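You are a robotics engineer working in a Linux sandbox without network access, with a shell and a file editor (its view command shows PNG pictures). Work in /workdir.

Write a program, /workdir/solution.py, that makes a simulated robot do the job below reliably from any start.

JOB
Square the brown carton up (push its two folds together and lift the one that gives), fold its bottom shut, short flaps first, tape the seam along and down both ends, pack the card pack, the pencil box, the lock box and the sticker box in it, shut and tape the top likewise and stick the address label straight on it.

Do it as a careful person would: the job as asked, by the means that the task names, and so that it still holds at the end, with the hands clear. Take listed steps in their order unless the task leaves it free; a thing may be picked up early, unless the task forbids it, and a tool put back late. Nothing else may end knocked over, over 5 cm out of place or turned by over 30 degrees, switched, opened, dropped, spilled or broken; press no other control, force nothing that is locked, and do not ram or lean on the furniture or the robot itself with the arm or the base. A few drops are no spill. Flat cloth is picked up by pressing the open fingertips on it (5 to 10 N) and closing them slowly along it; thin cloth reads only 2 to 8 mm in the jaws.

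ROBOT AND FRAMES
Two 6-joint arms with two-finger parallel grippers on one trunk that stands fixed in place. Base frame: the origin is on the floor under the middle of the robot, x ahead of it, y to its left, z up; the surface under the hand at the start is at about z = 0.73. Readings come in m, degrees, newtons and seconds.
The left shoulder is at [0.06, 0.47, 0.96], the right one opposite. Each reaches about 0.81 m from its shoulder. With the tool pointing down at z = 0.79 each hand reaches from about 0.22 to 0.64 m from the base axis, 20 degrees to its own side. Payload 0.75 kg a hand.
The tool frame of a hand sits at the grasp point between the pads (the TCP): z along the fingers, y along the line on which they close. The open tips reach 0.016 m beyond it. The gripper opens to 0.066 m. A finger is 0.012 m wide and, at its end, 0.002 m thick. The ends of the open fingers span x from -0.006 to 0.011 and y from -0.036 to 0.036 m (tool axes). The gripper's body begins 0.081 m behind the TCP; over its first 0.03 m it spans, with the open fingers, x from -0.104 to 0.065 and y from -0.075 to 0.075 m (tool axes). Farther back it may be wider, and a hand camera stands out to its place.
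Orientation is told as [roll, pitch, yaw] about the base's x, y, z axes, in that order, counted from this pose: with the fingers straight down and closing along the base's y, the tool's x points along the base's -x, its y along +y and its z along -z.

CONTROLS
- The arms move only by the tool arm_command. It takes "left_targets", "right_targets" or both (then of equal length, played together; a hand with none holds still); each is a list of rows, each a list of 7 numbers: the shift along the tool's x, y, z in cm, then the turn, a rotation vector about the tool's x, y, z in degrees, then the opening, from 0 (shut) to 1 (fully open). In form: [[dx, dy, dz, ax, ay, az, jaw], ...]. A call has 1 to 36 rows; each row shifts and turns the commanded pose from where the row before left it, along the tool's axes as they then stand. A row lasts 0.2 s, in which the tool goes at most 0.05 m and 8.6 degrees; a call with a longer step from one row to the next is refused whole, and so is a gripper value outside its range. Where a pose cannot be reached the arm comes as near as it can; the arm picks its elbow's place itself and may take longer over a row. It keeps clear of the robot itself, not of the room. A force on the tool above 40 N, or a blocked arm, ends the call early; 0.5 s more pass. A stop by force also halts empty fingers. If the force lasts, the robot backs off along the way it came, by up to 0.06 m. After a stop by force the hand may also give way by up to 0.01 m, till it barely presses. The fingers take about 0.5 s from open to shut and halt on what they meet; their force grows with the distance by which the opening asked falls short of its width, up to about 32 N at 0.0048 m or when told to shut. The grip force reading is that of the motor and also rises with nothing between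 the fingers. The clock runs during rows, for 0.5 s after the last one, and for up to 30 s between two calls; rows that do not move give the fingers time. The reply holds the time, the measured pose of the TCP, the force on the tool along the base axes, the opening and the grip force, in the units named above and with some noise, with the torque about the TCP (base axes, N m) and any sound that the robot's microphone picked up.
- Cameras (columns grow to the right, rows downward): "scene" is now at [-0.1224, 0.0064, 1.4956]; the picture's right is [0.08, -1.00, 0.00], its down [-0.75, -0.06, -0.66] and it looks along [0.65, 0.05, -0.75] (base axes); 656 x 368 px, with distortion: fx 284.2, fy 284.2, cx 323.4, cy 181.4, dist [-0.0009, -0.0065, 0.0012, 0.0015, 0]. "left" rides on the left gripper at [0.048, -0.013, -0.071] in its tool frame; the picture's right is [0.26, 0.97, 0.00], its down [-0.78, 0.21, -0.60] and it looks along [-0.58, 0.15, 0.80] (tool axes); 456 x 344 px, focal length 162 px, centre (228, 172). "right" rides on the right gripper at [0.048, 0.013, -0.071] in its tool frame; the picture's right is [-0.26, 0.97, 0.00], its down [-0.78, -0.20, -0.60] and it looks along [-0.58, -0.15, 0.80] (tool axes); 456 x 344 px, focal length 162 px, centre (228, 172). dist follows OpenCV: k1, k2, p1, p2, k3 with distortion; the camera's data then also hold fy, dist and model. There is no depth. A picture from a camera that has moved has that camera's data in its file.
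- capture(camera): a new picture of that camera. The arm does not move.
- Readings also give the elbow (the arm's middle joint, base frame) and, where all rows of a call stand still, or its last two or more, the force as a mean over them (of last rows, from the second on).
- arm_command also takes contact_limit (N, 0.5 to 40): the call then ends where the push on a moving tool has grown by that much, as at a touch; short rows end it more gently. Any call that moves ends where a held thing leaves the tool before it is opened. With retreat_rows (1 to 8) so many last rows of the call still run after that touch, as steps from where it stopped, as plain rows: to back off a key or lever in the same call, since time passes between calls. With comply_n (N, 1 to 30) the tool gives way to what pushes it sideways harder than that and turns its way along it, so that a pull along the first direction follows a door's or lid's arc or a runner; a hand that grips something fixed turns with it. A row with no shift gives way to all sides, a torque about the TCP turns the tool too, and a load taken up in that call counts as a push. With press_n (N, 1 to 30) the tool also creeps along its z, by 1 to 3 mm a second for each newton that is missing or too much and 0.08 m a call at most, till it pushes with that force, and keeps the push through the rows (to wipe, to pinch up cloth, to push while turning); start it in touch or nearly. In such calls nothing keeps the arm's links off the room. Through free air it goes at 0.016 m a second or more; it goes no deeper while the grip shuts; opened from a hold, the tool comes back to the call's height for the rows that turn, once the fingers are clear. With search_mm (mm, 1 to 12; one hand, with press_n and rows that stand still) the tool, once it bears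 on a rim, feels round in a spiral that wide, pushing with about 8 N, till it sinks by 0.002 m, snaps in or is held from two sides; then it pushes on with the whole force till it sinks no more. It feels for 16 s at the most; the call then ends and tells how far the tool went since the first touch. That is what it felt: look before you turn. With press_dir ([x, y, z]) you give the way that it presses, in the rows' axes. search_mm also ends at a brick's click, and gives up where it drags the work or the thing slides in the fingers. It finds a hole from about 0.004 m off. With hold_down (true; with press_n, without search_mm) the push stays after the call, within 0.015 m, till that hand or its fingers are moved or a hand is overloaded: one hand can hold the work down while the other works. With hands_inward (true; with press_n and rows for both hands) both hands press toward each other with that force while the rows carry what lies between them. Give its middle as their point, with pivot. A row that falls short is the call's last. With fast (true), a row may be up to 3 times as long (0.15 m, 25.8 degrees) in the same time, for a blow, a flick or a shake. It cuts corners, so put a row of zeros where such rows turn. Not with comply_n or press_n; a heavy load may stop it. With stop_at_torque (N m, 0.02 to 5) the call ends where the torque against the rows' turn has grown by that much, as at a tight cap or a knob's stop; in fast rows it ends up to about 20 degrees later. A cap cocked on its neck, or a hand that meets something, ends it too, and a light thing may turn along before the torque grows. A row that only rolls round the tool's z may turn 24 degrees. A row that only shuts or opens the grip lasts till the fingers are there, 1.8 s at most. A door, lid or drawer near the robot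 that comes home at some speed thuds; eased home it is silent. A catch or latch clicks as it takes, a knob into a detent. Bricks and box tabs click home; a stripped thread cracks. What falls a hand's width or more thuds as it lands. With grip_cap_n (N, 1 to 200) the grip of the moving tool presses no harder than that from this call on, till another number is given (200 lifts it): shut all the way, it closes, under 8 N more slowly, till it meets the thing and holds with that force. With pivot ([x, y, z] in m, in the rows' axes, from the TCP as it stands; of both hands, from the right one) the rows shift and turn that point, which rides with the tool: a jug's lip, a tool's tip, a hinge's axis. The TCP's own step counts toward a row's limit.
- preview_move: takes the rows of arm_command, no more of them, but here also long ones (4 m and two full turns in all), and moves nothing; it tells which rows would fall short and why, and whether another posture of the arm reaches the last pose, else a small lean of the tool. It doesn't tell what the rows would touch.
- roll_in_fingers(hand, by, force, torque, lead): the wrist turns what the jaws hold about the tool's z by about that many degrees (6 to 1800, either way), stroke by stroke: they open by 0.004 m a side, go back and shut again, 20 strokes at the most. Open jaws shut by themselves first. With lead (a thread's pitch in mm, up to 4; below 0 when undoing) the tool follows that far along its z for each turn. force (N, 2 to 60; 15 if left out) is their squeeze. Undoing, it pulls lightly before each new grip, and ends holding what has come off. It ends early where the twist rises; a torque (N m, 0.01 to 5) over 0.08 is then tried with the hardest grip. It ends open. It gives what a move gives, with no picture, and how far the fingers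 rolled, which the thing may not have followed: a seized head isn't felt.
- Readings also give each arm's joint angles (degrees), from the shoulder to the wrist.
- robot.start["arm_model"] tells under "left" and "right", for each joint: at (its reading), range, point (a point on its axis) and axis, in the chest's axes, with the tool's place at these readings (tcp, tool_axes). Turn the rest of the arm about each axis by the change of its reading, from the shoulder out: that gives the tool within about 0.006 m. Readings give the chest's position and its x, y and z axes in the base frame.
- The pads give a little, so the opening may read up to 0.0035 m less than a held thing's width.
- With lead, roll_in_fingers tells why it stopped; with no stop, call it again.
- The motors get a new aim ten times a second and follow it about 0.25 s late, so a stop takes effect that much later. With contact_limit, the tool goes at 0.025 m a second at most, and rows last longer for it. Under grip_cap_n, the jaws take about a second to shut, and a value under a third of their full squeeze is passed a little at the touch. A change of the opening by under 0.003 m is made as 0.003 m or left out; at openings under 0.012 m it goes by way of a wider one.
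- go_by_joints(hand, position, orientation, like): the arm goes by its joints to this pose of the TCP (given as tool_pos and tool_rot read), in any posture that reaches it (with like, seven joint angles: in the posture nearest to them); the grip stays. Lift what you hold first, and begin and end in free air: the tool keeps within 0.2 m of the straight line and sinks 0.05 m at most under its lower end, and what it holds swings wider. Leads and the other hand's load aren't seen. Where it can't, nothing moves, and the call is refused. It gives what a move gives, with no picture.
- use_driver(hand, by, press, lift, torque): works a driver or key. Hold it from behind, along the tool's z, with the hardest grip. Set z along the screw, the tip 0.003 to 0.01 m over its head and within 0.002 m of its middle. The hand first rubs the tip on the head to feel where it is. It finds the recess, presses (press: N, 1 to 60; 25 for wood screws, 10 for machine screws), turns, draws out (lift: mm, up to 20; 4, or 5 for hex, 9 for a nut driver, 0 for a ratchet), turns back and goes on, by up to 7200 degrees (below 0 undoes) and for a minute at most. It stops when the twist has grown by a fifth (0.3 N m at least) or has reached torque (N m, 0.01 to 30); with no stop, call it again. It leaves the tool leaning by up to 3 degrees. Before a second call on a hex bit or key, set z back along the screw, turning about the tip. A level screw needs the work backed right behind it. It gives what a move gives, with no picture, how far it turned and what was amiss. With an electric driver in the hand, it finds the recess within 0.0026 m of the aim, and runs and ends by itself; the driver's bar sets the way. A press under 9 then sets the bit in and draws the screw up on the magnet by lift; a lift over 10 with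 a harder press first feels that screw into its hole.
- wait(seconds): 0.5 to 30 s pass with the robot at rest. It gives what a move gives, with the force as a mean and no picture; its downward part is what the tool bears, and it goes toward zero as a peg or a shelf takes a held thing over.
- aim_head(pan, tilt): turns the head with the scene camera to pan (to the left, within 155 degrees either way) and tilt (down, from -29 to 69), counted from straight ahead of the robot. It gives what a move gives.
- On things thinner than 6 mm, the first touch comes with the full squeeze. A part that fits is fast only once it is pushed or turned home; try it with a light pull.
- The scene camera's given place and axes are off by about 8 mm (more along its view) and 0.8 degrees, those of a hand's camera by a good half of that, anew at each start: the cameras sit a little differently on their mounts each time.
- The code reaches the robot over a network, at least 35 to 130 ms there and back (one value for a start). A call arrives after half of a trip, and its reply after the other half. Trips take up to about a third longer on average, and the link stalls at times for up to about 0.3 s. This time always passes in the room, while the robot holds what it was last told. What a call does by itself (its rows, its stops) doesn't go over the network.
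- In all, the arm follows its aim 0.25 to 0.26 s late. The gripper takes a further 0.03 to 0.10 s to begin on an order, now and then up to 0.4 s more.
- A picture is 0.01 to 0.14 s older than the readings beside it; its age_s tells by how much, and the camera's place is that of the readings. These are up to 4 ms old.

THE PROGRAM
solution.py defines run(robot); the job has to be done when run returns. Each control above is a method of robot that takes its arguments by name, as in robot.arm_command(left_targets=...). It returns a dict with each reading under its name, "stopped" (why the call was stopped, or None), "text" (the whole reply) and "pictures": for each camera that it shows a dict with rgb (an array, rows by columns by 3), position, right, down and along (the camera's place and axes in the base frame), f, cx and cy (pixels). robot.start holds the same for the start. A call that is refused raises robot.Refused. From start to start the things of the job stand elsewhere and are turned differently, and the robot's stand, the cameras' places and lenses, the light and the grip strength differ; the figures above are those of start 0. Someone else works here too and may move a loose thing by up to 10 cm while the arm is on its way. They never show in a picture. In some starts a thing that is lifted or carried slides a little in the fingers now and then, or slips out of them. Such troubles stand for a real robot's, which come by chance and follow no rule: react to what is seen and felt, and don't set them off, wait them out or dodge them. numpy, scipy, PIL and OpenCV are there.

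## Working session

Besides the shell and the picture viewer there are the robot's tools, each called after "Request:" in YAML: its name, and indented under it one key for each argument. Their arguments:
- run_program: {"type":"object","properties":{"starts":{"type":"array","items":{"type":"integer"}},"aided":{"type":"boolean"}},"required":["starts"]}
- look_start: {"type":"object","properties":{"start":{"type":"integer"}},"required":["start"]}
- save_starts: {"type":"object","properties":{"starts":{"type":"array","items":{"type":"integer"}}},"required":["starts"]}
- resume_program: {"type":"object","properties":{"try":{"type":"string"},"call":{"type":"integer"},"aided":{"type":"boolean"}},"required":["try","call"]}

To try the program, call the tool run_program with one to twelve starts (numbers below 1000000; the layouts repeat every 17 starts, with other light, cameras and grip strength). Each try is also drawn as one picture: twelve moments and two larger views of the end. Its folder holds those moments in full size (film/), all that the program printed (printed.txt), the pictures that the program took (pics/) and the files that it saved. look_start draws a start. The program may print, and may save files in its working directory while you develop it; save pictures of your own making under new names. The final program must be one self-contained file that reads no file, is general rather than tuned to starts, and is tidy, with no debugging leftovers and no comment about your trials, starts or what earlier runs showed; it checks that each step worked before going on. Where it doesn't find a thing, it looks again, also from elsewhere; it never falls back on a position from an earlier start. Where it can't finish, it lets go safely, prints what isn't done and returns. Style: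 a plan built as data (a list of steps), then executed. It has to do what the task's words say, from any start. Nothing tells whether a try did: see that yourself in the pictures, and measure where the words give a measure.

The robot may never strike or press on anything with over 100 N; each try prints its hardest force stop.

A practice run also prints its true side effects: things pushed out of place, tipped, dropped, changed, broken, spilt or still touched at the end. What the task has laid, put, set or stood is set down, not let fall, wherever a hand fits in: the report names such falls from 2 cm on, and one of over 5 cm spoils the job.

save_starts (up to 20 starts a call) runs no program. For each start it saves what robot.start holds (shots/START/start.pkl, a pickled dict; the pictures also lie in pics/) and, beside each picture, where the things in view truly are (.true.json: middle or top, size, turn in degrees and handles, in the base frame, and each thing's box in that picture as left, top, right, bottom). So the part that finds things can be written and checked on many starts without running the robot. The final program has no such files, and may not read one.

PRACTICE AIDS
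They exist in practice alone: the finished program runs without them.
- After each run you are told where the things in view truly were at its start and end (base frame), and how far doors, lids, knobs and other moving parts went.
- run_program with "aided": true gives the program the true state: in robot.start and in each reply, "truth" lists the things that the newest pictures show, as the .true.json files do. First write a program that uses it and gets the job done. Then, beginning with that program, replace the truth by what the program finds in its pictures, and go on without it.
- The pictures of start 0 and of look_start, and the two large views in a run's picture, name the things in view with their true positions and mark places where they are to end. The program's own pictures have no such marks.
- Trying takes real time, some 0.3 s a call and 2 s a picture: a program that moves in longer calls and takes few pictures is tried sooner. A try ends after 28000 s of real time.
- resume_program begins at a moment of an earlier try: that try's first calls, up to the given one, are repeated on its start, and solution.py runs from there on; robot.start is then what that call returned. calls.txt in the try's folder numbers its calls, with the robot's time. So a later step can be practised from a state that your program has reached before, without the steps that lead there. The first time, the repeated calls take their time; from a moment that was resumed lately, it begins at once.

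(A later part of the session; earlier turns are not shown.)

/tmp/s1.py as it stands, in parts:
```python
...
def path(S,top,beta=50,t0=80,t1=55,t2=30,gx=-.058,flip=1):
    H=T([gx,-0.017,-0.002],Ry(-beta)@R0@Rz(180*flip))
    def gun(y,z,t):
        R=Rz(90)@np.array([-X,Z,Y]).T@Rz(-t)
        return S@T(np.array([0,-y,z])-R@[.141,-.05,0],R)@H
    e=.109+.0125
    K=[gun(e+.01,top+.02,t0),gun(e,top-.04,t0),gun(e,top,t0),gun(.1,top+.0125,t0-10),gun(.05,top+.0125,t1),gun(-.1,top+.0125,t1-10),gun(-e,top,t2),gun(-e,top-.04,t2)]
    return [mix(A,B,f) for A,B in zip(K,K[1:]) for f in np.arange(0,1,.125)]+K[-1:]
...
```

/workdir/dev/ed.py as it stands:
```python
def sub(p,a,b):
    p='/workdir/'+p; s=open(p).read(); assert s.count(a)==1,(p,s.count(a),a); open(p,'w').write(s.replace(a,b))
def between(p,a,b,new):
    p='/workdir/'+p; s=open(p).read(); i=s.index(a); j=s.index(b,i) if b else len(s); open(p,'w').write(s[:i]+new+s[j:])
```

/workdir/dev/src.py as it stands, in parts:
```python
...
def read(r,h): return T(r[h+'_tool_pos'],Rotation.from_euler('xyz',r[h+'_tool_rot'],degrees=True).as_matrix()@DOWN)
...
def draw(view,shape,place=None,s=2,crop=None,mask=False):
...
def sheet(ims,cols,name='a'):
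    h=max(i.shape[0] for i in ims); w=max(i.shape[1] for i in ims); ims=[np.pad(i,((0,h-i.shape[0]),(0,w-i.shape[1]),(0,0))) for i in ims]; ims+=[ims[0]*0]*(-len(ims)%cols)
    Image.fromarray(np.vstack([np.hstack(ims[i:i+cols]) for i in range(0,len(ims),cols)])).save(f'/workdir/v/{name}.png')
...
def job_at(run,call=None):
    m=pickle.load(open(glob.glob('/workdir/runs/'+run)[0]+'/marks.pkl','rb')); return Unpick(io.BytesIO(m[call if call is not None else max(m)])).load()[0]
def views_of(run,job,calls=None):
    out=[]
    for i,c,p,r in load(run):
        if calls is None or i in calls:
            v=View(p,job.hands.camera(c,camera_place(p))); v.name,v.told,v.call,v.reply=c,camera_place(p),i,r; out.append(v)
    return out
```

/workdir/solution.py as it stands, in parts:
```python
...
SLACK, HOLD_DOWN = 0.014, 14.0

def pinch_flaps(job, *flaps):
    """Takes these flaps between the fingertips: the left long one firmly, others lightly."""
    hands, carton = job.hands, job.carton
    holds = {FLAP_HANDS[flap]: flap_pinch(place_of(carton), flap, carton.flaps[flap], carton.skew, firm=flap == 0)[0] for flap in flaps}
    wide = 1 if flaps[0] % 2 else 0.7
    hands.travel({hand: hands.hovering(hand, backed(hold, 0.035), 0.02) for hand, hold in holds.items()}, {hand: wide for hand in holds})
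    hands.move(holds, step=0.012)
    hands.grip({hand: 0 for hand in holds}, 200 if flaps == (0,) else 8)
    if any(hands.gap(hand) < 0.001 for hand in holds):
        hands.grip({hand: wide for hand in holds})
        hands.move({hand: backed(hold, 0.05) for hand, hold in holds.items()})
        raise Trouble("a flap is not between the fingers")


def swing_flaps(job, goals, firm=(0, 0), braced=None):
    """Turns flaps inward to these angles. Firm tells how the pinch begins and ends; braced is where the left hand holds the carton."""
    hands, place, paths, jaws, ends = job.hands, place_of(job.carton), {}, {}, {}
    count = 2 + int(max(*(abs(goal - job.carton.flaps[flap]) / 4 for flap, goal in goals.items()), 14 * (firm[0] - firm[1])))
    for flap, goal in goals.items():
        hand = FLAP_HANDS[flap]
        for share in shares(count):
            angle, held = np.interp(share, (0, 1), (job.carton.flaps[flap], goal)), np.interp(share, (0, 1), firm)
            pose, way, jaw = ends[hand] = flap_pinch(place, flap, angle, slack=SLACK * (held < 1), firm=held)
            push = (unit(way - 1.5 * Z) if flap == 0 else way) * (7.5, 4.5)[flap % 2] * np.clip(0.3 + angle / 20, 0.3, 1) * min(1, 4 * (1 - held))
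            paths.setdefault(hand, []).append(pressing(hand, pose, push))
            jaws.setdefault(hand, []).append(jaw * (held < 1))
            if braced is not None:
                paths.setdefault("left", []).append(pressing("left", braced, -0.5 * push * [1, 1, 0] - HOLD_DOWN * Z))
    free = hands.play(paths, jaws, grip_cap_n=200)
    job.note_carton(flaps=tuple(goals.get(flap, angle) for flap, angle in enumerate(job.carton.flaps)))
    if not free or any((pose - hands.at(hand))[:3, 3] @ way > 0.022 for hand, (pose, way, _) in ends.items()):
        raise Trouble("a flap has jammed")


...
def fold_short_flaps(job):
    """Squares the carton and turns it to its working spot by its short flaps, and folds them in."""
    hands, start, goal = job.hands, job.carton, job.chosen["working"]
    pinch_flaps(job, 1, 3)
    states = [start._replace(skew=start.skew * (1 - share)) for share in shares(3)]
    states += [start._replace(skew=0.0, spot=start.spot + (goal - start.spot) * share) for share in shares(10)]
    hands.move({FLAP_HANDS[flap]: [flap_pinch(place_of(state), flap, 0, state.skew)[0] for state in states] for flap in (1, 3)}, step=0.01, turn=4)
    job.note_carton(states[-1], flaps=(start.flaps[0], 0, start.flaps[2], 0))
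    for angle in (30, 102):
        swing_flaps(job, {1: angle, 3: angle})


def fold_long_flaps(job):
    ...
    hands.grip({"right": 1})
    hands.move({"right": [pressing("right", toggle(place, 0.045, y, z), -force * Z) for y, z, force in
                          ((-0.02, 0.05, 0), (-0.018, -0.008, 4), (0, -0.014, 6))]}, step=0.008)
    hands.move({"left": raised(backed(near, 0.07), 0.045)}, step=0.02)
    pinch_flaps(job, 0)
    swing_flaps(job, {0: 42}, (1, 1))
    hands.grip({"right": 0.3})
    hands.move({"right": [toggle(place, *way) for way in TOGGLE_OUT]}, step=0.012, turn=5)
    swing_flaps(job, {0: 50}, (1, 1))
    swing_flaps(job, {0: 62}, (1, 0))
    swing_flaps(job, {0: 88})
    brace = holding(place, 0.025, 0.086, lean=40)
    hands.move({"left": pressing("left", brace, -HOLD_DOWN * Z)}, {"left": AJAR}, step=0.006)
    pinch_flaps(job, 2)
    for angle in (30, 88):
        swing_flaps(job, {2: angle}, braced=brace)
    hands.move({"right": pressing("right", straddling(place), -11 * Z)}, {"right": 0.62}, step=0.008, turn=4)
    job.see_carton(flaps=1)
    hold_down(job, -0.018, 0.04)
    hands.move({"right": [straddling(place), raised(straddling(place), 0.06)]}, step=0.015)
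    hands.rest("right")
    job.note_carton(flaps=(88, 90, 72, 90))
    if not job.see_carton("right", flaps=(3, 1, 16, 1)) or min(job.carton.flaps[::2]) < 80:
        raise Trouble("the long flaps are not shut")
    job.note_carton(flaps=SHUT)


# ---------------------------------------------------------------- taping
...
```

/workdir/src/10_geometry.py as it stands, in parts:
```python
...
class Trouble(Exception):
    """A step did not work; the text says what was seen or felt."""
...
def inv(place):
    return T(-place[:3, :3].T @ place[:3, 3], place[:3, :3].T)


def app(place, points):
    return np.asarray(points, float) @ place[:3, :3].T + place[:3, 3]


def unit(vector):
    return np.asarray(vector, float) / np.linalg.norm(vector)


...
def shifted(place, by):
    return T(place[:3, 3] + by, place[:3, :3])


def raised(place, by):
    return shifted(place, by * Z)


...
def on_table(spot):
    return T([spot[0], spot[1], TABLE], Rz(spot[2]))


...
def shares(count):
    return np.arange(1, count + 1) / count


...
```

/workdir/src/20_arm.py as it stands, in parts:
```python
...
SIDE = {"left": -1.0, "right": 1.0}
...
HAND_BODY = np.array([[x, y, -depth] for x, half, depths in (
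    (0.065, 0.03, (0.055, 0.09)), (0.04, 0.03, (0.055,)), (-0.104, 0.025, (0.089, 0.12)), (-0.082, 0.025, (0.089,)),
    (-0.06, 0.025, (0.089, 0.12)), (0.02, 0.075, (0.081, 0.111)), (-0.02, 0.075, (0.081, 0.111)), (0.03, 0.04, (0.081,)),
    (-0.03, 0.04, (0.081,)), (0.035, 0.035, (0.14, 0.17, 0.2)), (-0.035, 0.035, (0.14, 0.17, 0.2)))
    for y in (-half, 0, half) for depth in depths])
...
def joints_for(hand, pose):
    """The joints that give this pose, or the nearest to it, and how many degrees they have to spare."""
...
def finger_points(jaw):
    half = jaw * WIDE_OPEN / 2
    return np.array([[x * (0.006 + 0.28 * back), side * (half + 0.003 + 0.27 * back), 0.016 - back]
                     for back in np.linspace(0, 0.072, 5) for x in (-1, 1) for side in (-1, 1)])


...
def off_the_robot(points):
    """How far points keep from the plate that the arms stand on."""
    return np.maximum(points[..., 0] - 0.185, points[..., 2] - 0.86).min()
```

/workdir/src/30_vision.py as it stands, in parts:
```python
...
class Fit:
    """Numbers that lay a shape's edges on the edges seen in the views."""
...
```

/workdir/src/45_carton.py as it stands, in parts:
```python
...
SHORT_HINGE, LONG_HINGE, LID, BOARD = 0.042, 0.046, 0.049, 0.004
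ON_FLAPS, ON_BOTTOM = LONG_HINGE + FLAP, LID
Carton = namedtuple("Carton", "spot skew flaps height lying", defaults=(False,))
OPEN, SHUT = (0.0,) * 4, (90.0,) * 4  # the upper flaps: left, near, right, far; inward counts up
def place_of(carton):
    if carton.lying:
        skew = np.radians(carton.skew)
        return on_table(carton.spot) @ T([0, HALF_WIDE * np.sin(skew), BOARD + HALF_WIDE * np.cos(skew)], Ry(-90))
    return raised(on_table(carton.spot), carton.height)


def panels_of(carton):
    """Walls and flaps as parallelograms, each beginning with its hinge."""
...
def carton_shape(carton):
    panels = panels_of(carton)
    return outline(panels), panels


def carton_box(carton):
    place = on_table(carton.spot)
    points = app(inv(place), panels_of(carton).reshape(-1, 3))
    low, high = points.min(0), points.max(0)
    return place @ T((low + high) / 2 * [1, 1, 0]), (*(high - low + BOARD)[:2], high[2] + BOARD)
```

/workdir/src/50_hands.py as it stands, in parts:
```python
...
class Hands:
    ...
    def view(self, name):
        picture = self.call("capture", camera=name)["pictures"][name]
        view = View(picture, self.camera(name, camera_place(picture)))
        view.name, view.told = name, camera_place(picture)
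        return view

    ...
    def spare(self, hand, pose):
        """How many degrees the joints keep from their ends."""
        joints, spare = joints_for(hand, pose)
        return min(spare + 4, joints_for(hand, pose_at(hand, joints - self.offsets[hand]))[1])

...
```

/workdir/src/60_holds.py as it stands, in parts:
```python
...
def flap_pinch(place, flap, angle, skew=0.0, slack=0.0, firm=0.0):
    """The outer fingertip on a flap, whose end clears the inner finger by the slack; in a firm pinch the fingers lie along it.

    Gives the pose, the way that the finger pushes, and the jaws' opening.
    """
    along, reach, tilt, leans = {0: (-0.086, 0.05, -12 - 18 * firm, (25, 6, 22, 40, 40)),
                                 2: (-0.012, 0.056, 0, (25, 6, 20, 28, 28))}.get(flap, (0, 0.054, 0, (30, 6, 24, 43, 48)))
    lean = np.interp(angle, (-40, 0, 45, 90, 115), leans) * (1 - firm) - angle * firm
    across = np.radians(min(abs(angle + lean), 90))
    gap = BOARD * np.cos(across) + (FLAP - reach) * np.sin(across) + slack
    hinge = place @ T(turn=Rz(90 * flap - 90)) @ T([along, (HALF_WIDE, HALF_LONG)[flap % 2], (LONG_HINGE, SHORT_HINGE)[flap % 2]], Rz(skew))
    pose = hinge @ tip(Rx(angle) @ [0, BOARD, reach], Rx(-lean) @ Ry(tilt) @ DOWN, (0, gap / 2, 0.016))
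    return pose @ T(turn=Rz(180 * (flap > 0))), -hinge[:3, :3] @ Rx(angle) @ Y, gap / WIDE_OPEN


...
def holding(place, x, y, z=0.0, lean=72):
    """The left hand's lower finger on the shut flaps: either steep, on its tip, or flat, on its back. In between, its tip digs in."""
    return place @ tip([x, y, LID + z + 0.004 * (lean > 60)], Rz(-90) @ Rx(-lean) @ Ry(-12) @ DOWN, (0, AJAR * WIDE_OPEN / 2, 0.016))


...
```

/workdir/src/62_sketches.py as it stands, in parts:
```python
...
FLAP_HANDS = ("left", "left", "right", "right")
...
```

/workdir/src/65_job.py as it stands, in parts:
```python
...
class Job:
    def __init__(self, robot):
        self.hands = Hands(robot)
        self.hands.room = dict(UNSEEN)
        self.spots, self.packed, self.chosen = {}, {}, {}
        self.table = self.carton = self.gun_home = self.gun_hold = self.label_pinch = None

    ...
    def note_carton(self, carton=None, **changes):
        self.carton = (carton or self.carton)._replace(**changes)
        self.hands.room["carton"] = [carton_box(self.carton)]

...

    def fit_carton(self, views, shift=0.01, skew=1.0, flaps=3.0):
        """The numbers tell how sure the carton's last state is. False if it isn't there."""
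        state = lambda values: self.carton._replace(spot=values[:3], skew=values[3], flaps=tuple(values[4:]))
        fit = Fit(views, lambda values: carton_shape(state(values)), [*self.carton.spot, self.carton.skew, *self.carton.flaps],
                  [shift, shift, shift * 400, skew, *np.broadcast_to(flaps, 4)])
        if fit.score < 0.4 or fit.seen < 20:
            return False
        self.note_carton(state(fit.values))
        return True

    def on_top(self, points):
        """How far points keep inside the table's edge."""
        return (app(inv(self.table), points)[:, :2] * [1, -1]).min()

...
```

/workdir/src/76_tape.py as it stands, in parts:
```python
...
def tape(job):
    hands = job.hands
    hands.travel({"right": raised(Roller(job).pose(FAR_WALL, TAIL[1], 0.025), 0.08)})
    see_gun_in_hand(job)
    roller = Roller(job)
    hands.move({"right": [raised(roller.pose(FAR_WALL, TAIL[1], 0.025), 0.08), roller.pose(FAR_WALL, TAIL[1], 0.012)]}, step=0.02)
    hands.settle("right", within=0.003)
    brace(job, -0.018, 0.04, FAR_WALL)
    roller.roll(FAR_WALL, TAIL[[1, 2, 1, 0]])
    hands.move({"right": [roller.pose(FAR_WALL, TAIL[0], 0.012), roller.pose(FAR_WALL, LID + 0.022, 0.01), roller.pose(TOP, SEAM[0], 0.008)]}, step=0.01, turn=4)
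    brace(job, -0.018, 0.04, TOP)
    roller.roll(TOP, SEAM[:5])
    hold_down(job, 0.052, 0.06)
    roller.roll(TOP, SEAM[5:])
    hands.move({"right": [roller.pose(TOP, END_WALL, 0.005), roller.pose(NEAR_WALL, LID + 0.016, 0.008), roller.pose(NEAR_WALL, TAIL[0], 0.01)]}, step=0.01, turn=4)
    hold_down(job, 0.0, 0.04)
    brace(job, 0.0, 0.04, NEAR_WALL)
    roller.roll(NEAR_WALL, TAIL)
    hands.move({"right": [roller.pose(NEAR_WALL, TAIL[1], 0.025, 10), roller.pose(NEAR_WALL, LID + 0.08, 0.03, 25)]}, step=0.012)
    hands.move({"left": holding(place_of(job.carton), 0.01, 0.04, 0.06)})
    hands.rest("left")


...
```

```bash
cd /workdir; grep -l "swing_flaps" runs/0[89]*/log.txt | tr '\n' ' '; for r in 099_start14 $(grep -l "long flaps" runs/08[5-9]*/log.txt runs/09[0-3]*/log.txt | cut -d/ -f2 | tail -5); do echo "-- $r"; grep -A1 -E "swing_flaps l .*g (2|3)\.[0-9] \| $|swing_flaps l .*g (39|40|41)" runs/$r/log.txt | grep -v "^--" | cut -c1-130 | head -9; done
```

```text
runs/080_start14/log.txt runs/081_start14/log.txt runs/082_start14/log.txt runs/083_start14/log.txt runs/084_start14/log.txt runs/085_start14/log.txt runs/086_start14/log.txt runs/087_start14/log.txt runs/088_start14/log.txt runs/089_start14/log.txt runs/090_start14/log.txt runs/091_start14/log.txt runs/092_start14/log.txt runs/093_start14/log.txt runs/099_start14/log.txt -- 099_start14
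#431 637s swing_flaps:swing_flaps l 344,-13,872 e 2,6,-2 F -2,13,1 g 2.6 | 
#432 638s fold_long_flaps:grip r 415,-75,807 e -1,0,1 F -1,0,3 g 19.8 | 
#434 643s swing_flaps:swing_flaps l 340,-22,870 e 2,2,2 F -1,8,2 g 2.9 | 
#435 647s swing_flaps:swing_flaps l 343,-23,870 e 10,3,12 F 5,-2,8 g 41.1 | 
#436 649s swing_flaps:swing_flaps l 341,-26,852 e 7,-0,16 F -0,5,14 g 40.5 | 
#437 651s fold_long_flaps:move l 342,-23,841 e 5,-15,33 F 2,-4,22 g 6.2 | 
-- 089_start14
#133 232s swing_flaps:swing_flaps l 344,-16,946 e 1,2,-1 F -3,13,-0 g 2.6 | 
#134 233s fold_long_flaps:grip r 418,-75,879 e 1,-0,-0 F 1,-2,2 g 19.8 | 
#136 238s swing_flaps:swing_flaps l 342,-24,945 e 3,-0,4 F -1,10,2 g 2.9 | 
#137 242s swing_flaps:swing_flaps l 343,-28,944 e 8,-0,14 F 5,-3,9 g 38.9 | 
-- 090_start14
#133 232s swing_flaps:swing_flaps l 344,-16,947 e 2,2,-0 F -3,13,-0 g 2.6 | 
#134 233s fold_long_flaps:grip r 416,-75,878 e -1,-0,-1 F -0,-1,2 g 19.8 | 
#136 238s swing_flaps:swing_flaps l 342,-24,945 e 4,-0,4 F -0,9,3 g 2.9 | 
#137 242s swing_flaps:swing_flaps l 342,-28,944 e 8,-0,14 F 5,-3,9 g 38.9 | 
-- 091_start14
#133 232s swing_flaps:swing_flaps l 344,-16,946 e 2,2,-1 F -3,11,0 g 2.6 | 
#134 233s fold_long_flaps:grip r 417,-75,879 e 0,-0,-0 F 1,0,2 g 19.8 | 
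#136 238s swing_flaps:swing_flaps l 342,-24,945 e 4,-0,4 F -1,10,2 g 2.9 | 
#137 242s swing_flaps:swing_flaps l 343,-28,943 e 8,-0,14 F 5,-3,9 g 38.9 | 
-- 092_start14
#133 232s swing_flaps:swing_flaps l 344,-16,947 e 2,3,-0 F -2,11,1 g 2.6 | 
#134 233s fold_long_flaps:grip r 418,-75,879 e 1,0,0 F 1,1,3 g 19.8 | 
#136 238s swing_flaps:swing_flaps l 342,-24,945 e 3,-1,4 F -1,10,2 g 2.9 | 
#137 242s swing_flaps:swing_flaps l 342,-28,943 e 8,-0,14 F 5,-3,9 g 38.9 | 
-- 093_start14
#133 232s swing_flaps:swing_flaps l 344,-16,946 e 2,2,-0 F -3,13,0 g 2.6 | 
#134 233s fold_long_flaps:grip r 416,-73,879 e -1,1,1 F -1,0,2 g 19.8 | 
#136 238s swing_flaps:swing_flaps l 342,-24,945 e 3,-0,5 F -0,9,3 g 2.9 | 
#137 242s swing_flaps:swing_flaps l 344,-28,945 e 9,-0,15 F 4,-4,9 g 40.3 | 
#138 244s swing_flaps:swing_flaps l 342,-30,925 e 6,-3,17 F 2,-0,13 g 39.4 | 
#139 246s fold_long_flaps:move l 346,-24,915 e 6,-14,36 F 2,-2,24 g 5.7 | 
```

```bash
cd /workdir; cat > dev/t4.py <<'E'
import sys; sys.path.insert(0,'/workdir/dev')
from src import *
def dense(pose,jaw):
    P=np.vstack([HAND_BODY,finger_points(jaw)]); D=cdist(P,P); I,J=np.nonzero((D<.075)&(D>0)); return app(pose,np.vstack([P,(P[I]+P[J])/2]))
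job=job_at('104_start0',74); h=job.hands
for spot in ([.37,-.085,60],[.4,-.1,50],[.43,-.07,45]):
  for H in (ON_FLAPS,ON_BOTTOM):
    place=raised(on_table(spot),H)
    for along in (0,-.03,-.06):
        r=flap_pinch(place,2,0,firm=1)[0]; r=shifted(r,place[:3,1]*along); out=[]
        for ang,held in ((42,1),(50,1),(53,.75),(56,.5),(62,0),(88,0)):
            l,_,j=flap_pinch(place,0,ang,slack=SLACK*(held<1),firm=held); out.append(cdist(dense(l,j),dense(r,.7)).min())
        out.append(cdist(dense(holding(place,.025,.086,lean=40),.12),dense(r,.1)).min())
        print(spot,H,along,(np.array(out)*1000).round(),round(h.spare('right',r)), app(inv(place),app(r,[-.104,0,-.1])).round(3))
E
python3 dev/t4.py
```

```text
[0.37, -0.085, 60] 0.122 0 [ 6.  5.  4.  4. 55. 68. 78.] 50 [-0.077 -0.116  0.218]
[0.37, -0.085, 60] 0.122 -0.03 [26. 26. 15. 10. 62. 79. 96.] 50 [-0.077 -0.146  0.218]
[0.37, -0.085, 60] 0.122 -0.06 [ 56.  56.  45.  35.  80.  94. 109.] 49 [-0.077 -0.176  0.218]
[0.37, -0.085, 60] 0.049 0 [ 6.  5.  4.  4. 55. 68. 78.] 52 [-0.077 -0.116  0.218]
[0.37, -0.085, 60] 0.049 -0.03 [26. 26. 15. 10. 62. 79. 96.] 50 [-0.077 -0.146  0.218]
[0.37, -0.085, 60] 0.049 -0.06 [ 56.  56.  45.  35.  80.  94. 109.] 49 [-0.077 -0.176  0.218]
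[0.4, -0.1, 50] 0.122 0 [ 6.  5.  4.  4. 55. 68. 78.] 50 [-0.077 -0.116  0.218]
[0.4, -0.1, 50] 0.122 -0.03 [26. 26. 15. 10. 62. 79. 96.] 50 [-0.077 -0.146  0.218]
[0.4, -0.1, 50] 0.122 -0.06 [ 56.  56.  45.  35.  80.  94. 109.] 49 [-0.077 -0.176  0.218]
[0.4, -0.1, 50] 0.049 0 [ 6.  5.  4.  4. 55. 68. 78.] 51 [-0.077 -0.116  0.218]
[0.4, -0.1, 50] 0.049 -0.03 [26. 26. 15. 10. 62. 79. 96.] 50 [-0.077 -0.146  0.218]
[0.4, -0.1, 50] 0.049 -0.06 [ 56.  56.  45.  35.  80.  94. 109.] 49 [-0.077 -0.176  0.218]
[0.43, -0.07, 45] 0.122 0 [ 6.  5.  4.  4. 55. 68. 78.] 46 [-0.077 -0.116  0.218]
[0.43, -0.07, 45] 0.122 -0.03 [26. 26. 15. 10. 62. 79. 96.] 46 [-0.077 -0.146  0.218]
[0.43, -0.07, 45] 0.122 -0.06 [ 56.  56.  45.  35.  80.  94. 109.] 45 [-0.077 -0.176  0.218]
[0.43, -0.07, 45] 0.049 0 [ 6.  5.  4.  4. 55. 68. 78.] 43 [-0.077 -0.116  0.218]
[0.43, -0.07, 45] 0.049 -0.03 [26. 26. 15. 10. 62. 79. 96.] 43 [-0.077 -0.146  0.218]
[0.43, -0.07, 45] 0.049 -0.06 [ 56.  56.  45.  35.  80.  94. 109.] 43 [-0.077 -0.176  0.218]
```

```bash
cd /workdir; cat > dev/t4.py <<'E'
import sys; sys.path.insert(0,'/workdir/dev')
from src import *
def dense(pose,jaw):
    P=np.vstack([HAND_BODY,finger_points(jaw)]); D=cdist(P,P); I,J=np.nonzero((D<.075)&(D>0)); return app(pose,np.vstack([P,(P[I]+P[J])/2]))
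job=job_at('104_start0',74); h=job.hands
for spot in ([.37,-.085,60],[.37,-.115,55],[.4,-.1,50],[.43,-.07,45]):
  for H in (ON_FLAPS,ON_BOTTOM):
    place=raised(on_table(spot),H); out=[]
    for ang in (50,56,62,68):
        l,_,j=flap_pinch(place,0,ang,firm=1); P=dense(l,.3); row=[h.spare('left',l),off_the_robot(P)*1000]
        for a2 in (0,-30):
            F=panels_of(Carton(spot,0,(0,0,a2,0),H)); F=[f for f in F if abs(app(inv(place),f)[:,2].min()-LONG_HINGE)<1e-3 and app(inv(place),f)[:,0].max()<0][0]
            G=F[0]+np.linspace(0,1,43)[:,None,None]*(F[1]-F[0])+np.linspace(0,1,16)[None,:,None]*(F[3]-F[0]); row.append(cdist(P,G.reshape(-1,3)).min()*1000)
        r=shifted(flap_pinch(place,2,-30,firm=1)[0],place[:3,1]*-.0); row.append(cdist(P,dense(r,.7)).min()*1000)
        out.append(np.round(row).astype(int).tolist())
    print(spot,H,*out)
print(joints_for('left',flap_pinch(raised(on_table([.37,-.085,60]),ON_FLAPS),0,62,firm=1)[0]))
E
python3 dev/t4.py
```

```text
[0.37, -0.085, 60] 0.122 [22, 62, 2, 17, 13] [17, 47, 3, 11, 14] [13, 32, 3, 3, 14] [8, 20, 1, 1, 17]
[0.37, -0.085, 60] 0.049 [16, 5, 2, 17, 13] [11, -5, 3, 11, 14] [6, -7, 3, 3, 14] [0, -20, 1, 1, 17]
[0.37, -0.115, 55] 0.122 [16, 62, 2, 17, 13] [11, 47, 3, 11, 14] [7, 32, 3, 3, 14] [3, 22, 1, 1, 17]
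[0.37, -0.115, 55] 0.049 [13, 5, 2, 17, 13] [8, -3, 3, 11, 14] [3, -7, 3, 3, 14] [-4, -20, 1, 1, 17]
[0.4, -0.1, 50] 0.122 [26, 62, 2, 17, 13] [22, 54, 3, 11, 14] [19, 41, 3, 3, 14] [15, 28, 1, 1, 17]
[0.4, -0.1, 50] 0.049 [20, 26, 2, 17, 13] [16, 17, 3, 11, 14] [12, 6, 3, 3, 14] [7, 2, 1, 1, 17]
[0.43, -0.07, 45] 0.122 [34, 78, 2, 17, 13] [31, 63, 3, 11, 14] [28, 62, 3, 3, 14] [24, 52, 1, 1, 17]
[0.43, -0.07, 45] 0.049 [27, 48, 2, 17, 13] [23, 39, 3, 11, 14] [20, 27, 3, 3, 14] [16, 12, 1, 1, 17]
(array([ 82.494,  57.199,  44.559, -61.939, 102.297,  33.871]), np.float64(12.80127195227098))
```

```bash
cd /workdir; sed -n 111,234p src/30_vision.py; sed -n '/^def candidates/,$p;' src/40_things.py | head -5; grep -n "^def " src/40_things.py
```

```text
class Pieces:
    """The edges of a shape that a view should show, cut into short lines.

    An edge is its two ends and two more points. For the edge of a coloured body these lie on its two faces,
    and it counts only as part of the body's outline; for any other edge they repeat its ends.
    """

    def __init__(self, view, shape, place=None, length=14):
        self.view = view
        edges, faces = shape
        place = view.place if place is None else place
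        spans = np.linalg.norm(np.diff(view.pixels(edges[:, :2], place), axis=1)[:, 0], axis=1)
        rays = edges - place[:3, 3]
        sides = np.sign(np.round((np.cross(rays[:, 0], rays[:, 1])[:, None] * rays[:, 2:]).sum(2), 9))
        counts = np.clip(np.minimum(spans / length, np.linalg.norm(edges[:, 1] - edges[:, 0], axis=1) / 0.018), 1, 12).astype(int)
        self.edge = np.repeat(np.arange(len(edges)), counts)
        self.share = np.concatenate([0.04 + 0.92 * (np.arange(n)[:, None] + [0, 1]) / n for n in counts])
        points = self.points(edges)
        ends = view.pixels(points, place)
        height, width = view.free.shape
        keep = ((ends > 2) & (ends < [width - 3, height - 3])).all((1, 2))
        keep &= (sides[:, 0] == sides[:, 1])[self.edge]
        keep &= (app(inv(place), points)[..., 2] > 0.03).all(1) & (np.linalg.norm(ends[:, 1] - ends[:, 0], axis=1) > 4)
        keep &= ~covered(place[:3, 3], points.reshape(-1, 3), faces).reshape(-1, 2).any(1)
        self.edge, self.share, self.ends = self.edge[keep], self.share[keep], ends[keep]
        self.inside = sides[self.edge, 0]

    def points(self, edges):
        start, end = edges[self.edge, :1], edges[self.edge, 1:2]
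        return start + (end - start) * self.share[..., None]

    def look(self, reach):
        self.normal, self.strength, self.hidden = self.view.edge_strength(self.ends, self.inside, reach)

    def shift(self, edges, place=None):
        """How far each piece has gone across itself, in pixels, when the edges lie like this."""
        middle = self.view.pixels(self.points(edges).mean(1), place)
        return ((middle - self.ends.mean(1)) * self.normal).sum(1)

    def nearest_edges(self):
        """Where the edge beside each piece lies, and how much to trust it."""
        self.look(4)
        strength = np.where(self.hidden, 0, self.strength)
        peak = (strength[:, 1:-1] >= strength[:, :-2]) & (strength[:, 1:-1] >= strength[:, 2:])
        at = (strength[:, 1:-1] * peak * np.exp(-np.arange(-3, 4) ** 2 / 40)).argmax(1) + 1
        rows = np.arange(len(at))
        left, top, right = (self.strength[rows, at + k] for k in (-1, 0, 1))
        self.found = at - 4 + np.clip((right - left) / np.maximum(4 * top - 2 * left - 2 * right, 1e-6), -0.5, 0.5)
        self.trust = np.clip((top - 0.25) / 0.35, 0, 1) * peak[rows, at - 1] * ~self.hidden[rows, at]


class Fit:
    """Numbers that lay a shape's edges on the edges seen in the views."""

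    def __init__(self, views, shape, guess, spread, places=None, start=None, rounds=3):
        self.views, self.shape = views, shape
        self.places = places or (lambda values: [view.place for view in views])
        self.guess, self.spread = np.array(guess, float), np.array(spread, float)
        self.values, self.score, self.seen, self.doubt = self.guess if start is None else start, 0.0, 0, self.spread
        for narrow in (1.0, 0.35) if start is None else ():
            self.search(narrow)
        for _ in range(rounds):
            self.refine()

    def cut(self):
        shape = self.shape(self.values)
        return [(k, pieces) for k, place in enumerate(self.places(self.values))
                for pieces in [Pieces(self.views[k], shape, place)] if len(pieces.edge)]

    def slopes(self, parts):
        def shifts(values):
            edges, places = self.shape(values)[0], self.places(values)
            return np.concatenate([pieces.shift(edges, places[k]) for k, pieces in parts])

        here = shifts(self.values)
        return here, np.array([(shifts(self.values + step) - here) * 20 for step in np.diag(self.spread / 20)]).T

    def search(self, narrow):
        parts = self.cut()
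        if not parts:
            return
        for _, pieces in parts:
            pieces.look(1)
        here, slopes = self.slopes(parts)
        reach = int(np.clip(2.5 * narrow * np.percentile(np.linalg.norm(slopes, axis=1), 85), 5, 70))
        for _, pieces in parts:
            pieces.look(reach)
        strength = np.concatenate([np.where(pieces.hidden, 0.4, pieces.strength) for _, pieces in parts])
        random = np.random.default_rng(0)
        rows, start = np.arange(len(here)), (self.values - self.guess) / self.spread
        best, width = np.zeros((1, len(start))), narrow
        for blur in np.geomspace(max(reach / 10, 1), 0.7, 6):
            soft = gaussian_filter1d(maximum_filter1d(strength, 1 + 2 * int(blur / 1.5), axis=1), blur, axis=1)
            soft[:, [0, -1]] = 0.25
            tries = best[random.integers(len(best), size=3000)]
            tries = np.vstack([best, tries + random.normal(size=tries.shape) * width * (random.random(tries.shape) < 0.7)])
            at = np.clip(np.rint(tries @ slopes.T + here + reach), 0, 2 * reach).astype(int)
            merit = soft[rows, at].sum(1) - 0.25 * ((tries + start) ** 2).sum(1)
            best, width = tries[np.argsort(-merit)[:40]], width * 0.55
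        self.values = self.values + best[0] * self.spread

    def refine(self):
        parts = self.parts = self.cut()
        if not parts:
            return
        for _, pieces in parts:
            pieces.nearest_edges()
        here, slopes = self.slopes(parts)
        wanted = np.concatenate([pieces.found for _, pieces in parts]) - here
        trust = np.concatenate([pieces.trust for _, pieces in parts])
        start, step = (self.values - self.guess) / self.spread, np.zeros(len(self.guess))
        for _ in range(6):
            miss = wanted - slopes @ step
            weight = trust / (1 + (miss / 0.9) ** 2)
            normal = slopes.T @ (slopes * weight[:, None]) + np.eye(len(step))
            step = np.linalg.solve(normal, slopes.T @ (weight * wanted) - start)
        self.values = self.values + step * self.spread
        self.doubt = np.sqrt(np.diag(np.linalg.inv(normal))) * self.spread
        shown = ~np.concatenate([pieces.hidden[:, 4] for _, pieces in parts])
        self.seen = int(shown.sum())
        self.score = float((trust * np.exp(-(miss / 1.6) ** 2)).sum() / (self.seen + 2))


22:def plain(lines):
26:def outline(faces):
30:def joined(shapes):
34:def rectangle(place, size):
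38:def box_shape(place, size):
46:def label_shape(place):
50:def feeder_shape(place):
55:def flat_shape(place):
64:def roll_shape(place):
71:def gun_shape(place):
75:def shape_of(name, spot):
85:def colour_map(views, colour, height):
91:def blur(image, width):
95:def summits(merit, count):
101:def square_grid(half, spacing):
106:def matched(merit_on, width):
116:def pattern(lines=(), boxes=()):
127:def flat_guesses(views):
149:def gun_guesses(views):
155:def silhouette(views, masks, point, size, turns):
172:def find_feeder(views):
181:def find_item(views, name):
193:def spot_fit(views, name, guess, spread=(0.008, 0.008, 4)):
197:def find(views, name, last=None):
209:def largest_patch(mask):
216:def first_fall(light, shown):
223:def find_table(view):
236:def find_leaflet(view):
248:def boxes_of(name, spot):
```

```bash
cd /workdir; sed -n 1,20p src/40_things.py; sed -n 83,207p src/40_things.py
```

```text
# ---------------------------------------------------------------- what the things look like

Item = namedtuple("Item", "size colour")
ITEMS = {
    "card pack": Item((0.092, 0.056, 0.024), Colour(-4, 20, 0.18, 0.85)),
    "pencil box": Item((0.096, 0.046, 0.018), Colour(77, 14, 0.58)),
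    "lock box": Item((0.062, 0.042, 0.032), Colour(219, 25, 0.25)),
    "sticker box": Item((0.054, 0.054, 0.028), Colour(147, 22, 0.25)),
}
RED = Colour(5, 16, 0.95)
WHITE = Colour(0, 180, 0.0, 0.13, 0.25)
DARK = Colour(0, 180, 0.0, 0.2, -9.0, -0.3)
BROWN = Colour(47, 18, 0.22, 0.62)
FEEDER_SIZE, LABEL_SIZE, LABEL_HEIGHT, LABEL_AHEAD = (0.118, 0.12, 0.075), (0.06, 0.076), 0.076, 0.053
LEAFLET_SIZE = (0.19, 0.42, 0.28)
FLAT_SIZE, FLAT_MIDDLE = (0.244, 0.36, 0.013), T([0, -0.075, 0])
GUN_HEIGHT, ROLL, ROLL_RADIUS, HUB_RADIUS = 0.029, np.array([0.033, 0.007, 0]), 0.056, 0.038
HANDLE = T([-0.0905, -0.017, -0.015]), (0.125, 0.022, 0.03)
NO_FACES = np.zeros((0, 4, 3))

# ---------------------------------------------------------------- finding the things anywhere on the table

def colour_map(views, colour, height):
    """Seen from above: the share of the views that show this colour there."""
    votes = sum(view.plan(view.painted(colour), height) for view in views)
    return (votes / np.maximum(sum(view.plan(view.free, height) for view in views), 1)).astype(np.float32)


def blur(image, width):
    return cv2.GaussianBlur(image, (0, 0), width / CELL)


def summits(merit, count):
    """The cells of the best few summits of a map."""
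    tops = np.argwhere(merit == cv2.dilate(merit, np.ones((15, 15))))
    return [tuple(cell) for cell in tops[np.argsort(-merit[tuple(tops.T)])[:count]]]


def square_grid(half, spacing):
    steps = np.arange(-round(half / spacing), round(half / spacing) + 1) * spacing
    return np.stack(np.meshgrid(steps, steps, 0, indexing="ij"), -1)[:, :, 0]


def matched(merit_on, width):
    """Spots in the order of their merit; merit_on gives it for a turned grid of points."""
    found = []
    for turn in np.arange(-width, width + 1, 5.0):
        points = app(on_table([0.45, -0.15, turn]), square_grid(0.66, CELL))
        merit = merit_on(points) * (np.abs(points[..., :2] - [0.45, -0.15]) < [0.27, 0.58]).all(-1)
        found += [(merit[cell], [*points[cell][:2], turn]) for cell in summits(merit, 3)]
    return [spot for _, spot in sorted(found, key=lambda pair: -pair[0])]


def pattern(lines=(), boxes=()):
    """A small map round its middle, of lines and of weighted rectangles."""
    image = np.zeros((141, 141), np.float32)
    cell = lambda point: (round(point[1] / CELL) + 70, round(point[0] / CELL) + 70)
    for start, end in lines:
        cv2.line(image, cell(start), cell(end), 1.0)
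    for start, end, weight in boxes:
        cv2.rectangle(image, cell(start), cell(end), weight, -1)
    return image


def flat_guesses(views):
    lines = flat_shape(T())[0][:, :2]
    lengthwise = np.abs(lines[:, 1, 1] - lines[:, 0, 1]) > 0.01
    strangers = [view.free * (1 - view.painted(BROWN)) for view in views]

    def merit_on(points):
        merit = 0
        for view, strange in zip(views, strangers):
            tones, free, strange = (view.plan(image, TABLE + 0.01, points) for image in (view.tones, view.free, strange))
            for axis, chosen in enumerate((lengthwise, ~lengthwise)):
                smooth = gaussian_filter1d(tones, 3, axis=1 - axis)
                step = (gaussian_filter1d(smooth, 0.9, axis=axis, order=1) ** 2).sum(2)
                energy = np.sqrt(step + (1.5 * gaussian_filter1d(smooth[..., 0], 0.9, axis=axis, order=2).clip(0)) ** 2)
                edges = cv2.erode(free, np.ones((7, 7))) * energy / (energy + 0.014)
                edges = maximum_filter1d(edges - gaussian_filter1d(edges, 5, axis=axis), 3, axis=axis)
                merit += cv2.filter2D(edges, -1, pattern(lines[chosen]), borderType=0)
            merit -= cv2.filter2D(strange, -1, pattern(boxes=[((-0.12, -0.25), (0.12, 0.1), 0.1)]), borderType=0)
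        return merit

    return matched(merit_on, 75)[:8]


def gun_guesses(views):
    red = pattern(boxes=[((-0.17, -0.05), (-0.02, 0.02), -0.5), ((-0.153, -0.03), (-0.028, -0.004), 2.0), ((0.0, -0.026), (0.066, 0.04), 1.0)])
    maps = [view.painted(RED) for view in views]
    return matched(lambda points: cv2.filter2D(sum(view.plan(image, TABLE + 0.046, points) for view, image in zip(views, maps)), -1, red), 90)[:2]


def silhouette(views, masks, point, size, turns):
    """The spot near the point at which a box covers most of the masks, and how well it is filled."""
    grid, best = square_grid(0.15, 0.002) + [*point, TABLE], (0, None, -np.inf)
    maps = [view.plan(mask, TABLE, grid) for view, mask in zip(views, masks)]
    for turn in turns:
        merit, area = 0, 0
        for view, seen in zip(views, maps):
            shadow = view.on_level(view.pixels(box_points(on_table([*point, turn]), size, 1)), TABLE)
            hull = cv2.convexHull(((shadow[:, 1::-1] - point[::-1]) / 0.002 + 75).clip(0, 150).round().astype(np.int32))
            stencil = cv2.fillConvexPoly(np.zeros((151, 151), np.float32), hull, 1.0)
            merit += cv2.filter2D(seen, -1, stencil, borderType=0)[55:96, 55:96]
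            area += (stencil * (seen != 0)).sum()
        cell = np.unravel_index(merit.argmax(), merit.shape)
        best = max(best, (merit[cell] / max(area, 0.3 * stencil.sum()), [*grid[55:96, 55:96][cell][:2], turn], merit[cell]), key=lambda found: found[-1])
    return np.array(best[1]), best[0]


def find_feeder(views):
    level = TABLE + LABEL_HEIGHT
    white, dark = (sum(view.plan(view.painted(colour), level) for view in views) / len(views) for colour in (WHITE, DARK))
    merit = blur(white, 0.02) * np.roll(blur(dark, 0.025), -16, axis=0) * (1 - 2.5 * blur(white, 0.07)).clip(0)
    masks = [2 * np.maximum(view.body, 1 - view.free) - 1 for view in views]
    spot, filled = silhouette(views, masks, GRID[summits(merit, 1)[0]][:2] + [LABEL_AHEAD - 0.005, 0], FEEDER_SIZE, range(-44, 45, 4))
    return spot if filled > 0.5 else None


def find_item(views, name):
    size, colour = ITEMS[name]
    share = colour_map(views, colour, TABLE + size[2] * 0.7)
    merit = blur(share, 0.028) - 1.5 * blur(share, 0.08)
    if merit.max() < 0.02:
        return None
    others = lambda view: sum(view.painted(item.colour) for other, item in ITEMS.items() if other != name)
    masks = [view.free * (2 * view.body * (1 - others(view)) - 1) for view in views]
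    spot, filled = silhouette(views, masks, GRID[summits(merit, 1)[0]][:2], size, range(0, 180, 5))
    return spot if filled > 0.4 else None


def spot_fit(views, name, guess, spread=(0.008, 0.008, 4)):
    return Fit(views, lambda spot: shape_of(name, spot), guess, spread)


def find(views, name, last=None):
    """The spot of a thing wherever these views show it, or None; where it last was is looked at too."""
    if name == "feeder":
        return find_feeder(views)
    if name in ITEMS:
        spot = find_item(views, name)
        return spot if spot is None or len(views) == 1 else spot_fit(views, name, spot, (0.004, 0.004, 4)).values
    guesses = {"flat": flat_guesses, "gun": gun_guesses}[name](views) + ([] if last is None else [last])
    best = max((spot_fit(views, name, guess) for guess in guesses), key=lambda fit: fit.score ** 2 * fit.seen)
    return best.values if best.score > 0.5 and best.seen > 12 else None
```

```bash
cd /workdir; cat > /tmp/e.py <<'E'
exec(open('/workdir/dev/ed.py').read())
p='src/60_holds.py'
sub(p,"2: (-0.012, 0.056, 0,","2: (-0.012 - 0.06 * firm, 0.056, 0,")
p='src/74_fold.py'
sub(p,'''def pinch_flaps(job, *flaps):
    """Takes these flaps between the fingertips: the left long one firmly, others lightly."""''','''def pinch_flaps(job, *flaps):
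    """Takes these flaps between the fingertips: long ones firmly, short ones lightly."""''')
sub(p,"carton.skew, firm=flap == 0)[0]","carton.skew, firm=1 - flap % 2)[0]")
sub(p,"200 if flaps == (0,) else 8)","8 if flaps[0] % 2 else 200)")
sub(p,'''def swing_flaps(job''','''def flap_push(flap, angle, way, firm):
    """A loose flap is pushed shut; a firmly pinched one is pressed down, which keeps the carton from sliding."""
    if flap == 0:
        return 7.5 * unit(way * (1 - firm) - 1.5 * Z) * np.interp(angle, (42, 50), (0, 1))
    return (7.5, 4.5)[flap % 2] * way * np.clip(0.3 + angle / 20, 0.3, 1) * (1 - firm) - 8 * firm * Z


def swing_flaps(job''')
between(p,"            push = (unit(way - 1.5 * Z)","            paths.setdefault(hand","            push = flap_push(flap, angle, way, held)\n")
sub(p,'''    swing_flaps(job, {0: 50}, (1, 1))
''','''    pinch_flaps(job, 2)
    swing_flaps(job, {2: -15}, (1, 1))
    swing_flaps(job, {0: 50}, (1, 1))
''')
sub(p,'''    pinch_flaps(job, 2)
    for angle in (30, 88):
        swing_flaps(job, {2: angle}, braced=brace)
''','''    for angle, firm in ((-5, 1), (30, 0), (88, 0)):
        swing_flaps(job, {2: angle}, (firm, 0), brace)
''')
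between(p,"    states = [start._replace(skew=start.skew","    for angle in (30, 102)",'''    upright = np.array(start.flaps) * [1, 0, 1, 0]
    states = [start._replace(skew=start.skew * (1 - share), flaps=start.flaps + (upright - start.flaps) * share) for share in shares(4)]
    states += [states[-1]._replace(spot=start.spot + (goal - start.spot) * share) for share in shares(10)]
    hands.move({FLAP_HANDS[flap]: [flap_pinch(place_of(state), flap, state.flaps[flap], state.skew)[0] for state in states] for flap in (1, 3)},
               step=0.01, turn=4)
    job.note_carton(states[-1])
''')
sub(p,"    job.note_carton(flaps=SHUT)\n","    job.note_carton(flaps=SHUT)\n    job.held_shut = True\n")
p='src/76_tape.py'
sub(p,'''    hands.move({"left": holding(place_of(job.carton), 0.01, 0.04, 0.06)})
''','''    job.held_shut = False
    hands.move({"left": holding(place_of(job.carton), 0.01, 0.04, 0.06)})
''')
p='src/65_job.py'
sub(p,"self.spots, self.packed, self.chosen = {}, {}, {}","self.spots, self.packed, self.chosen, self.held_shut = {}, {}, {}, False")
between(p,"    def fit_carton(","    def on_top(",'''    def fit_carton(self, views, **doubts):
        """Makes the carton's last state more exact; False if it isn't there."""
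        score, carton = carton_fit(views, self.carton, **doubts)
        if score > 0.4:
            self.note_carton(carton)
        return score > 0.4

    def find_carton(self, *states):
        """Looks for the carton all round where it was, in its last state or one of these."""
        views = [self.hands.view(name) for name in ("scene", *SIDE)]
        moves = sorted(itertools.product((0, -0.04, 0.04, -0.08, 0.08), (0, -0.04, 0.04, -0.08, 0.08), (0, -20, 20, -40, 40)),
                       key=lambda move: np.linalg.norm(np.divide(move, (0.04, 0.04, 20))))
        best = (0, None)
        for move, state in itertools.product(moves, (self.carton, *states)):
            score, carton = carton_fit(views[:1], state._replace(spot=np.add(state.spot, move)), 0.016, 5, 12)
            if score > best[0] - 0.1:
                best = max(best, carton_fit(views, carton, 0.006, 4, 8), key=lambda found: found[0])
            if best[0] > 0.62:
                break
        if best[0] < 0.45:
            raise Trouble("the carton is nowhere to be seen")
        self.note_carton(best[1])

''')
p='src/45_carton.py'
sub(p,'''def carton_box(carton):''','''def carton_fit(views, carton, shift=0.01, skew=1.0, flaps=3.0):
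    """How well the carton fits the views near this state, and the state that fits best; the numbers tell how sure this one is."""
    state = lambda values: carton._replace(spot=values[:3], skew=values[3], flaps=tuple(values[4:]))
    fit = Fit(views, lambda values: carton_shape(state(values)), [*carton.spot, carton.skew, *carton.flaps],
              [shift, shift, shift * 400, skew, *np.broadcast_to(flaps, 4)])
    return fit.score * (fit.seen >= 20), state(fit.values)


def carton_box(carton):''')
E
python3 /tmp/e.py; cat > dev/t5.py <<'E'
import sys; sys.path.insert(0,'/workdir/dev')
from src import *
for run,call,ends in (('104_start0',74,None),('104_start14',119,None),('105_start0',None,None)):
    job=job_at(run if call else '104_start0',call or 74); V=views_of(run,job); last={v.name:v for v in V}
    v=last['scene']; T_={t['name']:t for t in v.reply.get('truth',[])}
    print(run,v.call,[(n[13:],t.get('now')) for n,t in T_.items() if 'bottom flap' in n],[ (t['top'],t['yaw']+90) for n,t in T_.items() if 'inside' in n])
    job.hands.view=lambda name:v; t=time.time()
    try: job.find_carton(job.carton._replace(flaps=(10,60,0,60)),job.carton._replace(flaps=(48,85,0,85)),job.carton._replace(flaps=(48,85,48,85)))
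    except Trouble as e: print(e)
    print(job.carton,carton_fit([v],job.carton,.003,1,2)[0],time.time()-t)
E
python3 dev/t5.py
```

```text
104_start0 74 [('right bottom flap', 105.3), ('left bottom flap', 105.7), ('front bottom flap', -1.5), ('back bottom flap', -2.2)] []
Carton(spot=array([ 0.366, -0.085, 58.159]), skew=np.float64(-2.956812935378286), flaps=(np.float64(-3.193791550212655), np.float64(102.0), np.float64(-0.7112928534569573), np.float64(102.0)), height=0.122, lying=False) 0.771372433304449 0.36077022552490234
104_start14 146 [('right bottom flap', 66.1), ('back bottom flap', -0.8), ('front bottom flap', -1.3), ('left bottom flap', 56.9)] [([0.32, -0.264, 0.889], 18.0)]
Carton(spot=array([ 0.418, -0.089, 71.952]), skew=np.float64(14.958087873119112), flaps=(np.float64(13.916732953817352), np.float64(101.46244178777961), np.float64(-2.789011198794143), np.float64(92.0621633945619)), height=0.122, lying=False) 0.6498885070070584 0.24057936668395996
105_start0 33 [('front bottom flap', -2.3), ('back bottom flap', -30.5), ('left bottom flap', 64.7), ('right bottom flap', 68.3)] [([0.351, -0.127, 0.895], 70.0)]
Carton(spot=array([ 0.351, -0.132, 69.689]), skew=np.float64(-2.2688226734498547), flaps=(np.float64(-35.092192472599585), np.float64(67.47765446878171), np.float64(2.133910750035633), np.float64(87.70038991589162)), height=0.122, lying=False) 0.8586363894134361 0.3078625202178955
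```

```bash
cd /workdir; cat > dev/t6.py <<'E'
import sys; sys.path.insert(0,'/workdir/dev')
from src import *
job=job_at('104_start14',119); V=views_of('104_start14',job); v=[v for v in V if v.name=='scene'][-1]
c=Carton(np.array([ 0.418, -0.089, 71.952]),15,(13.9,101.5,-2.8,92),.122)
sheet([draw(v,carton_shape(c),s=2,crop=(150,60,560,340),mask=True)],1)
f=Fit([v],lambda x:carton_shape(c._replace(spot=x)),c.spot,[.002,.002,1]); print(f.score,f.seen)
E
python3 dev/t6.py
```

```text
0.6767147556202171 64
```

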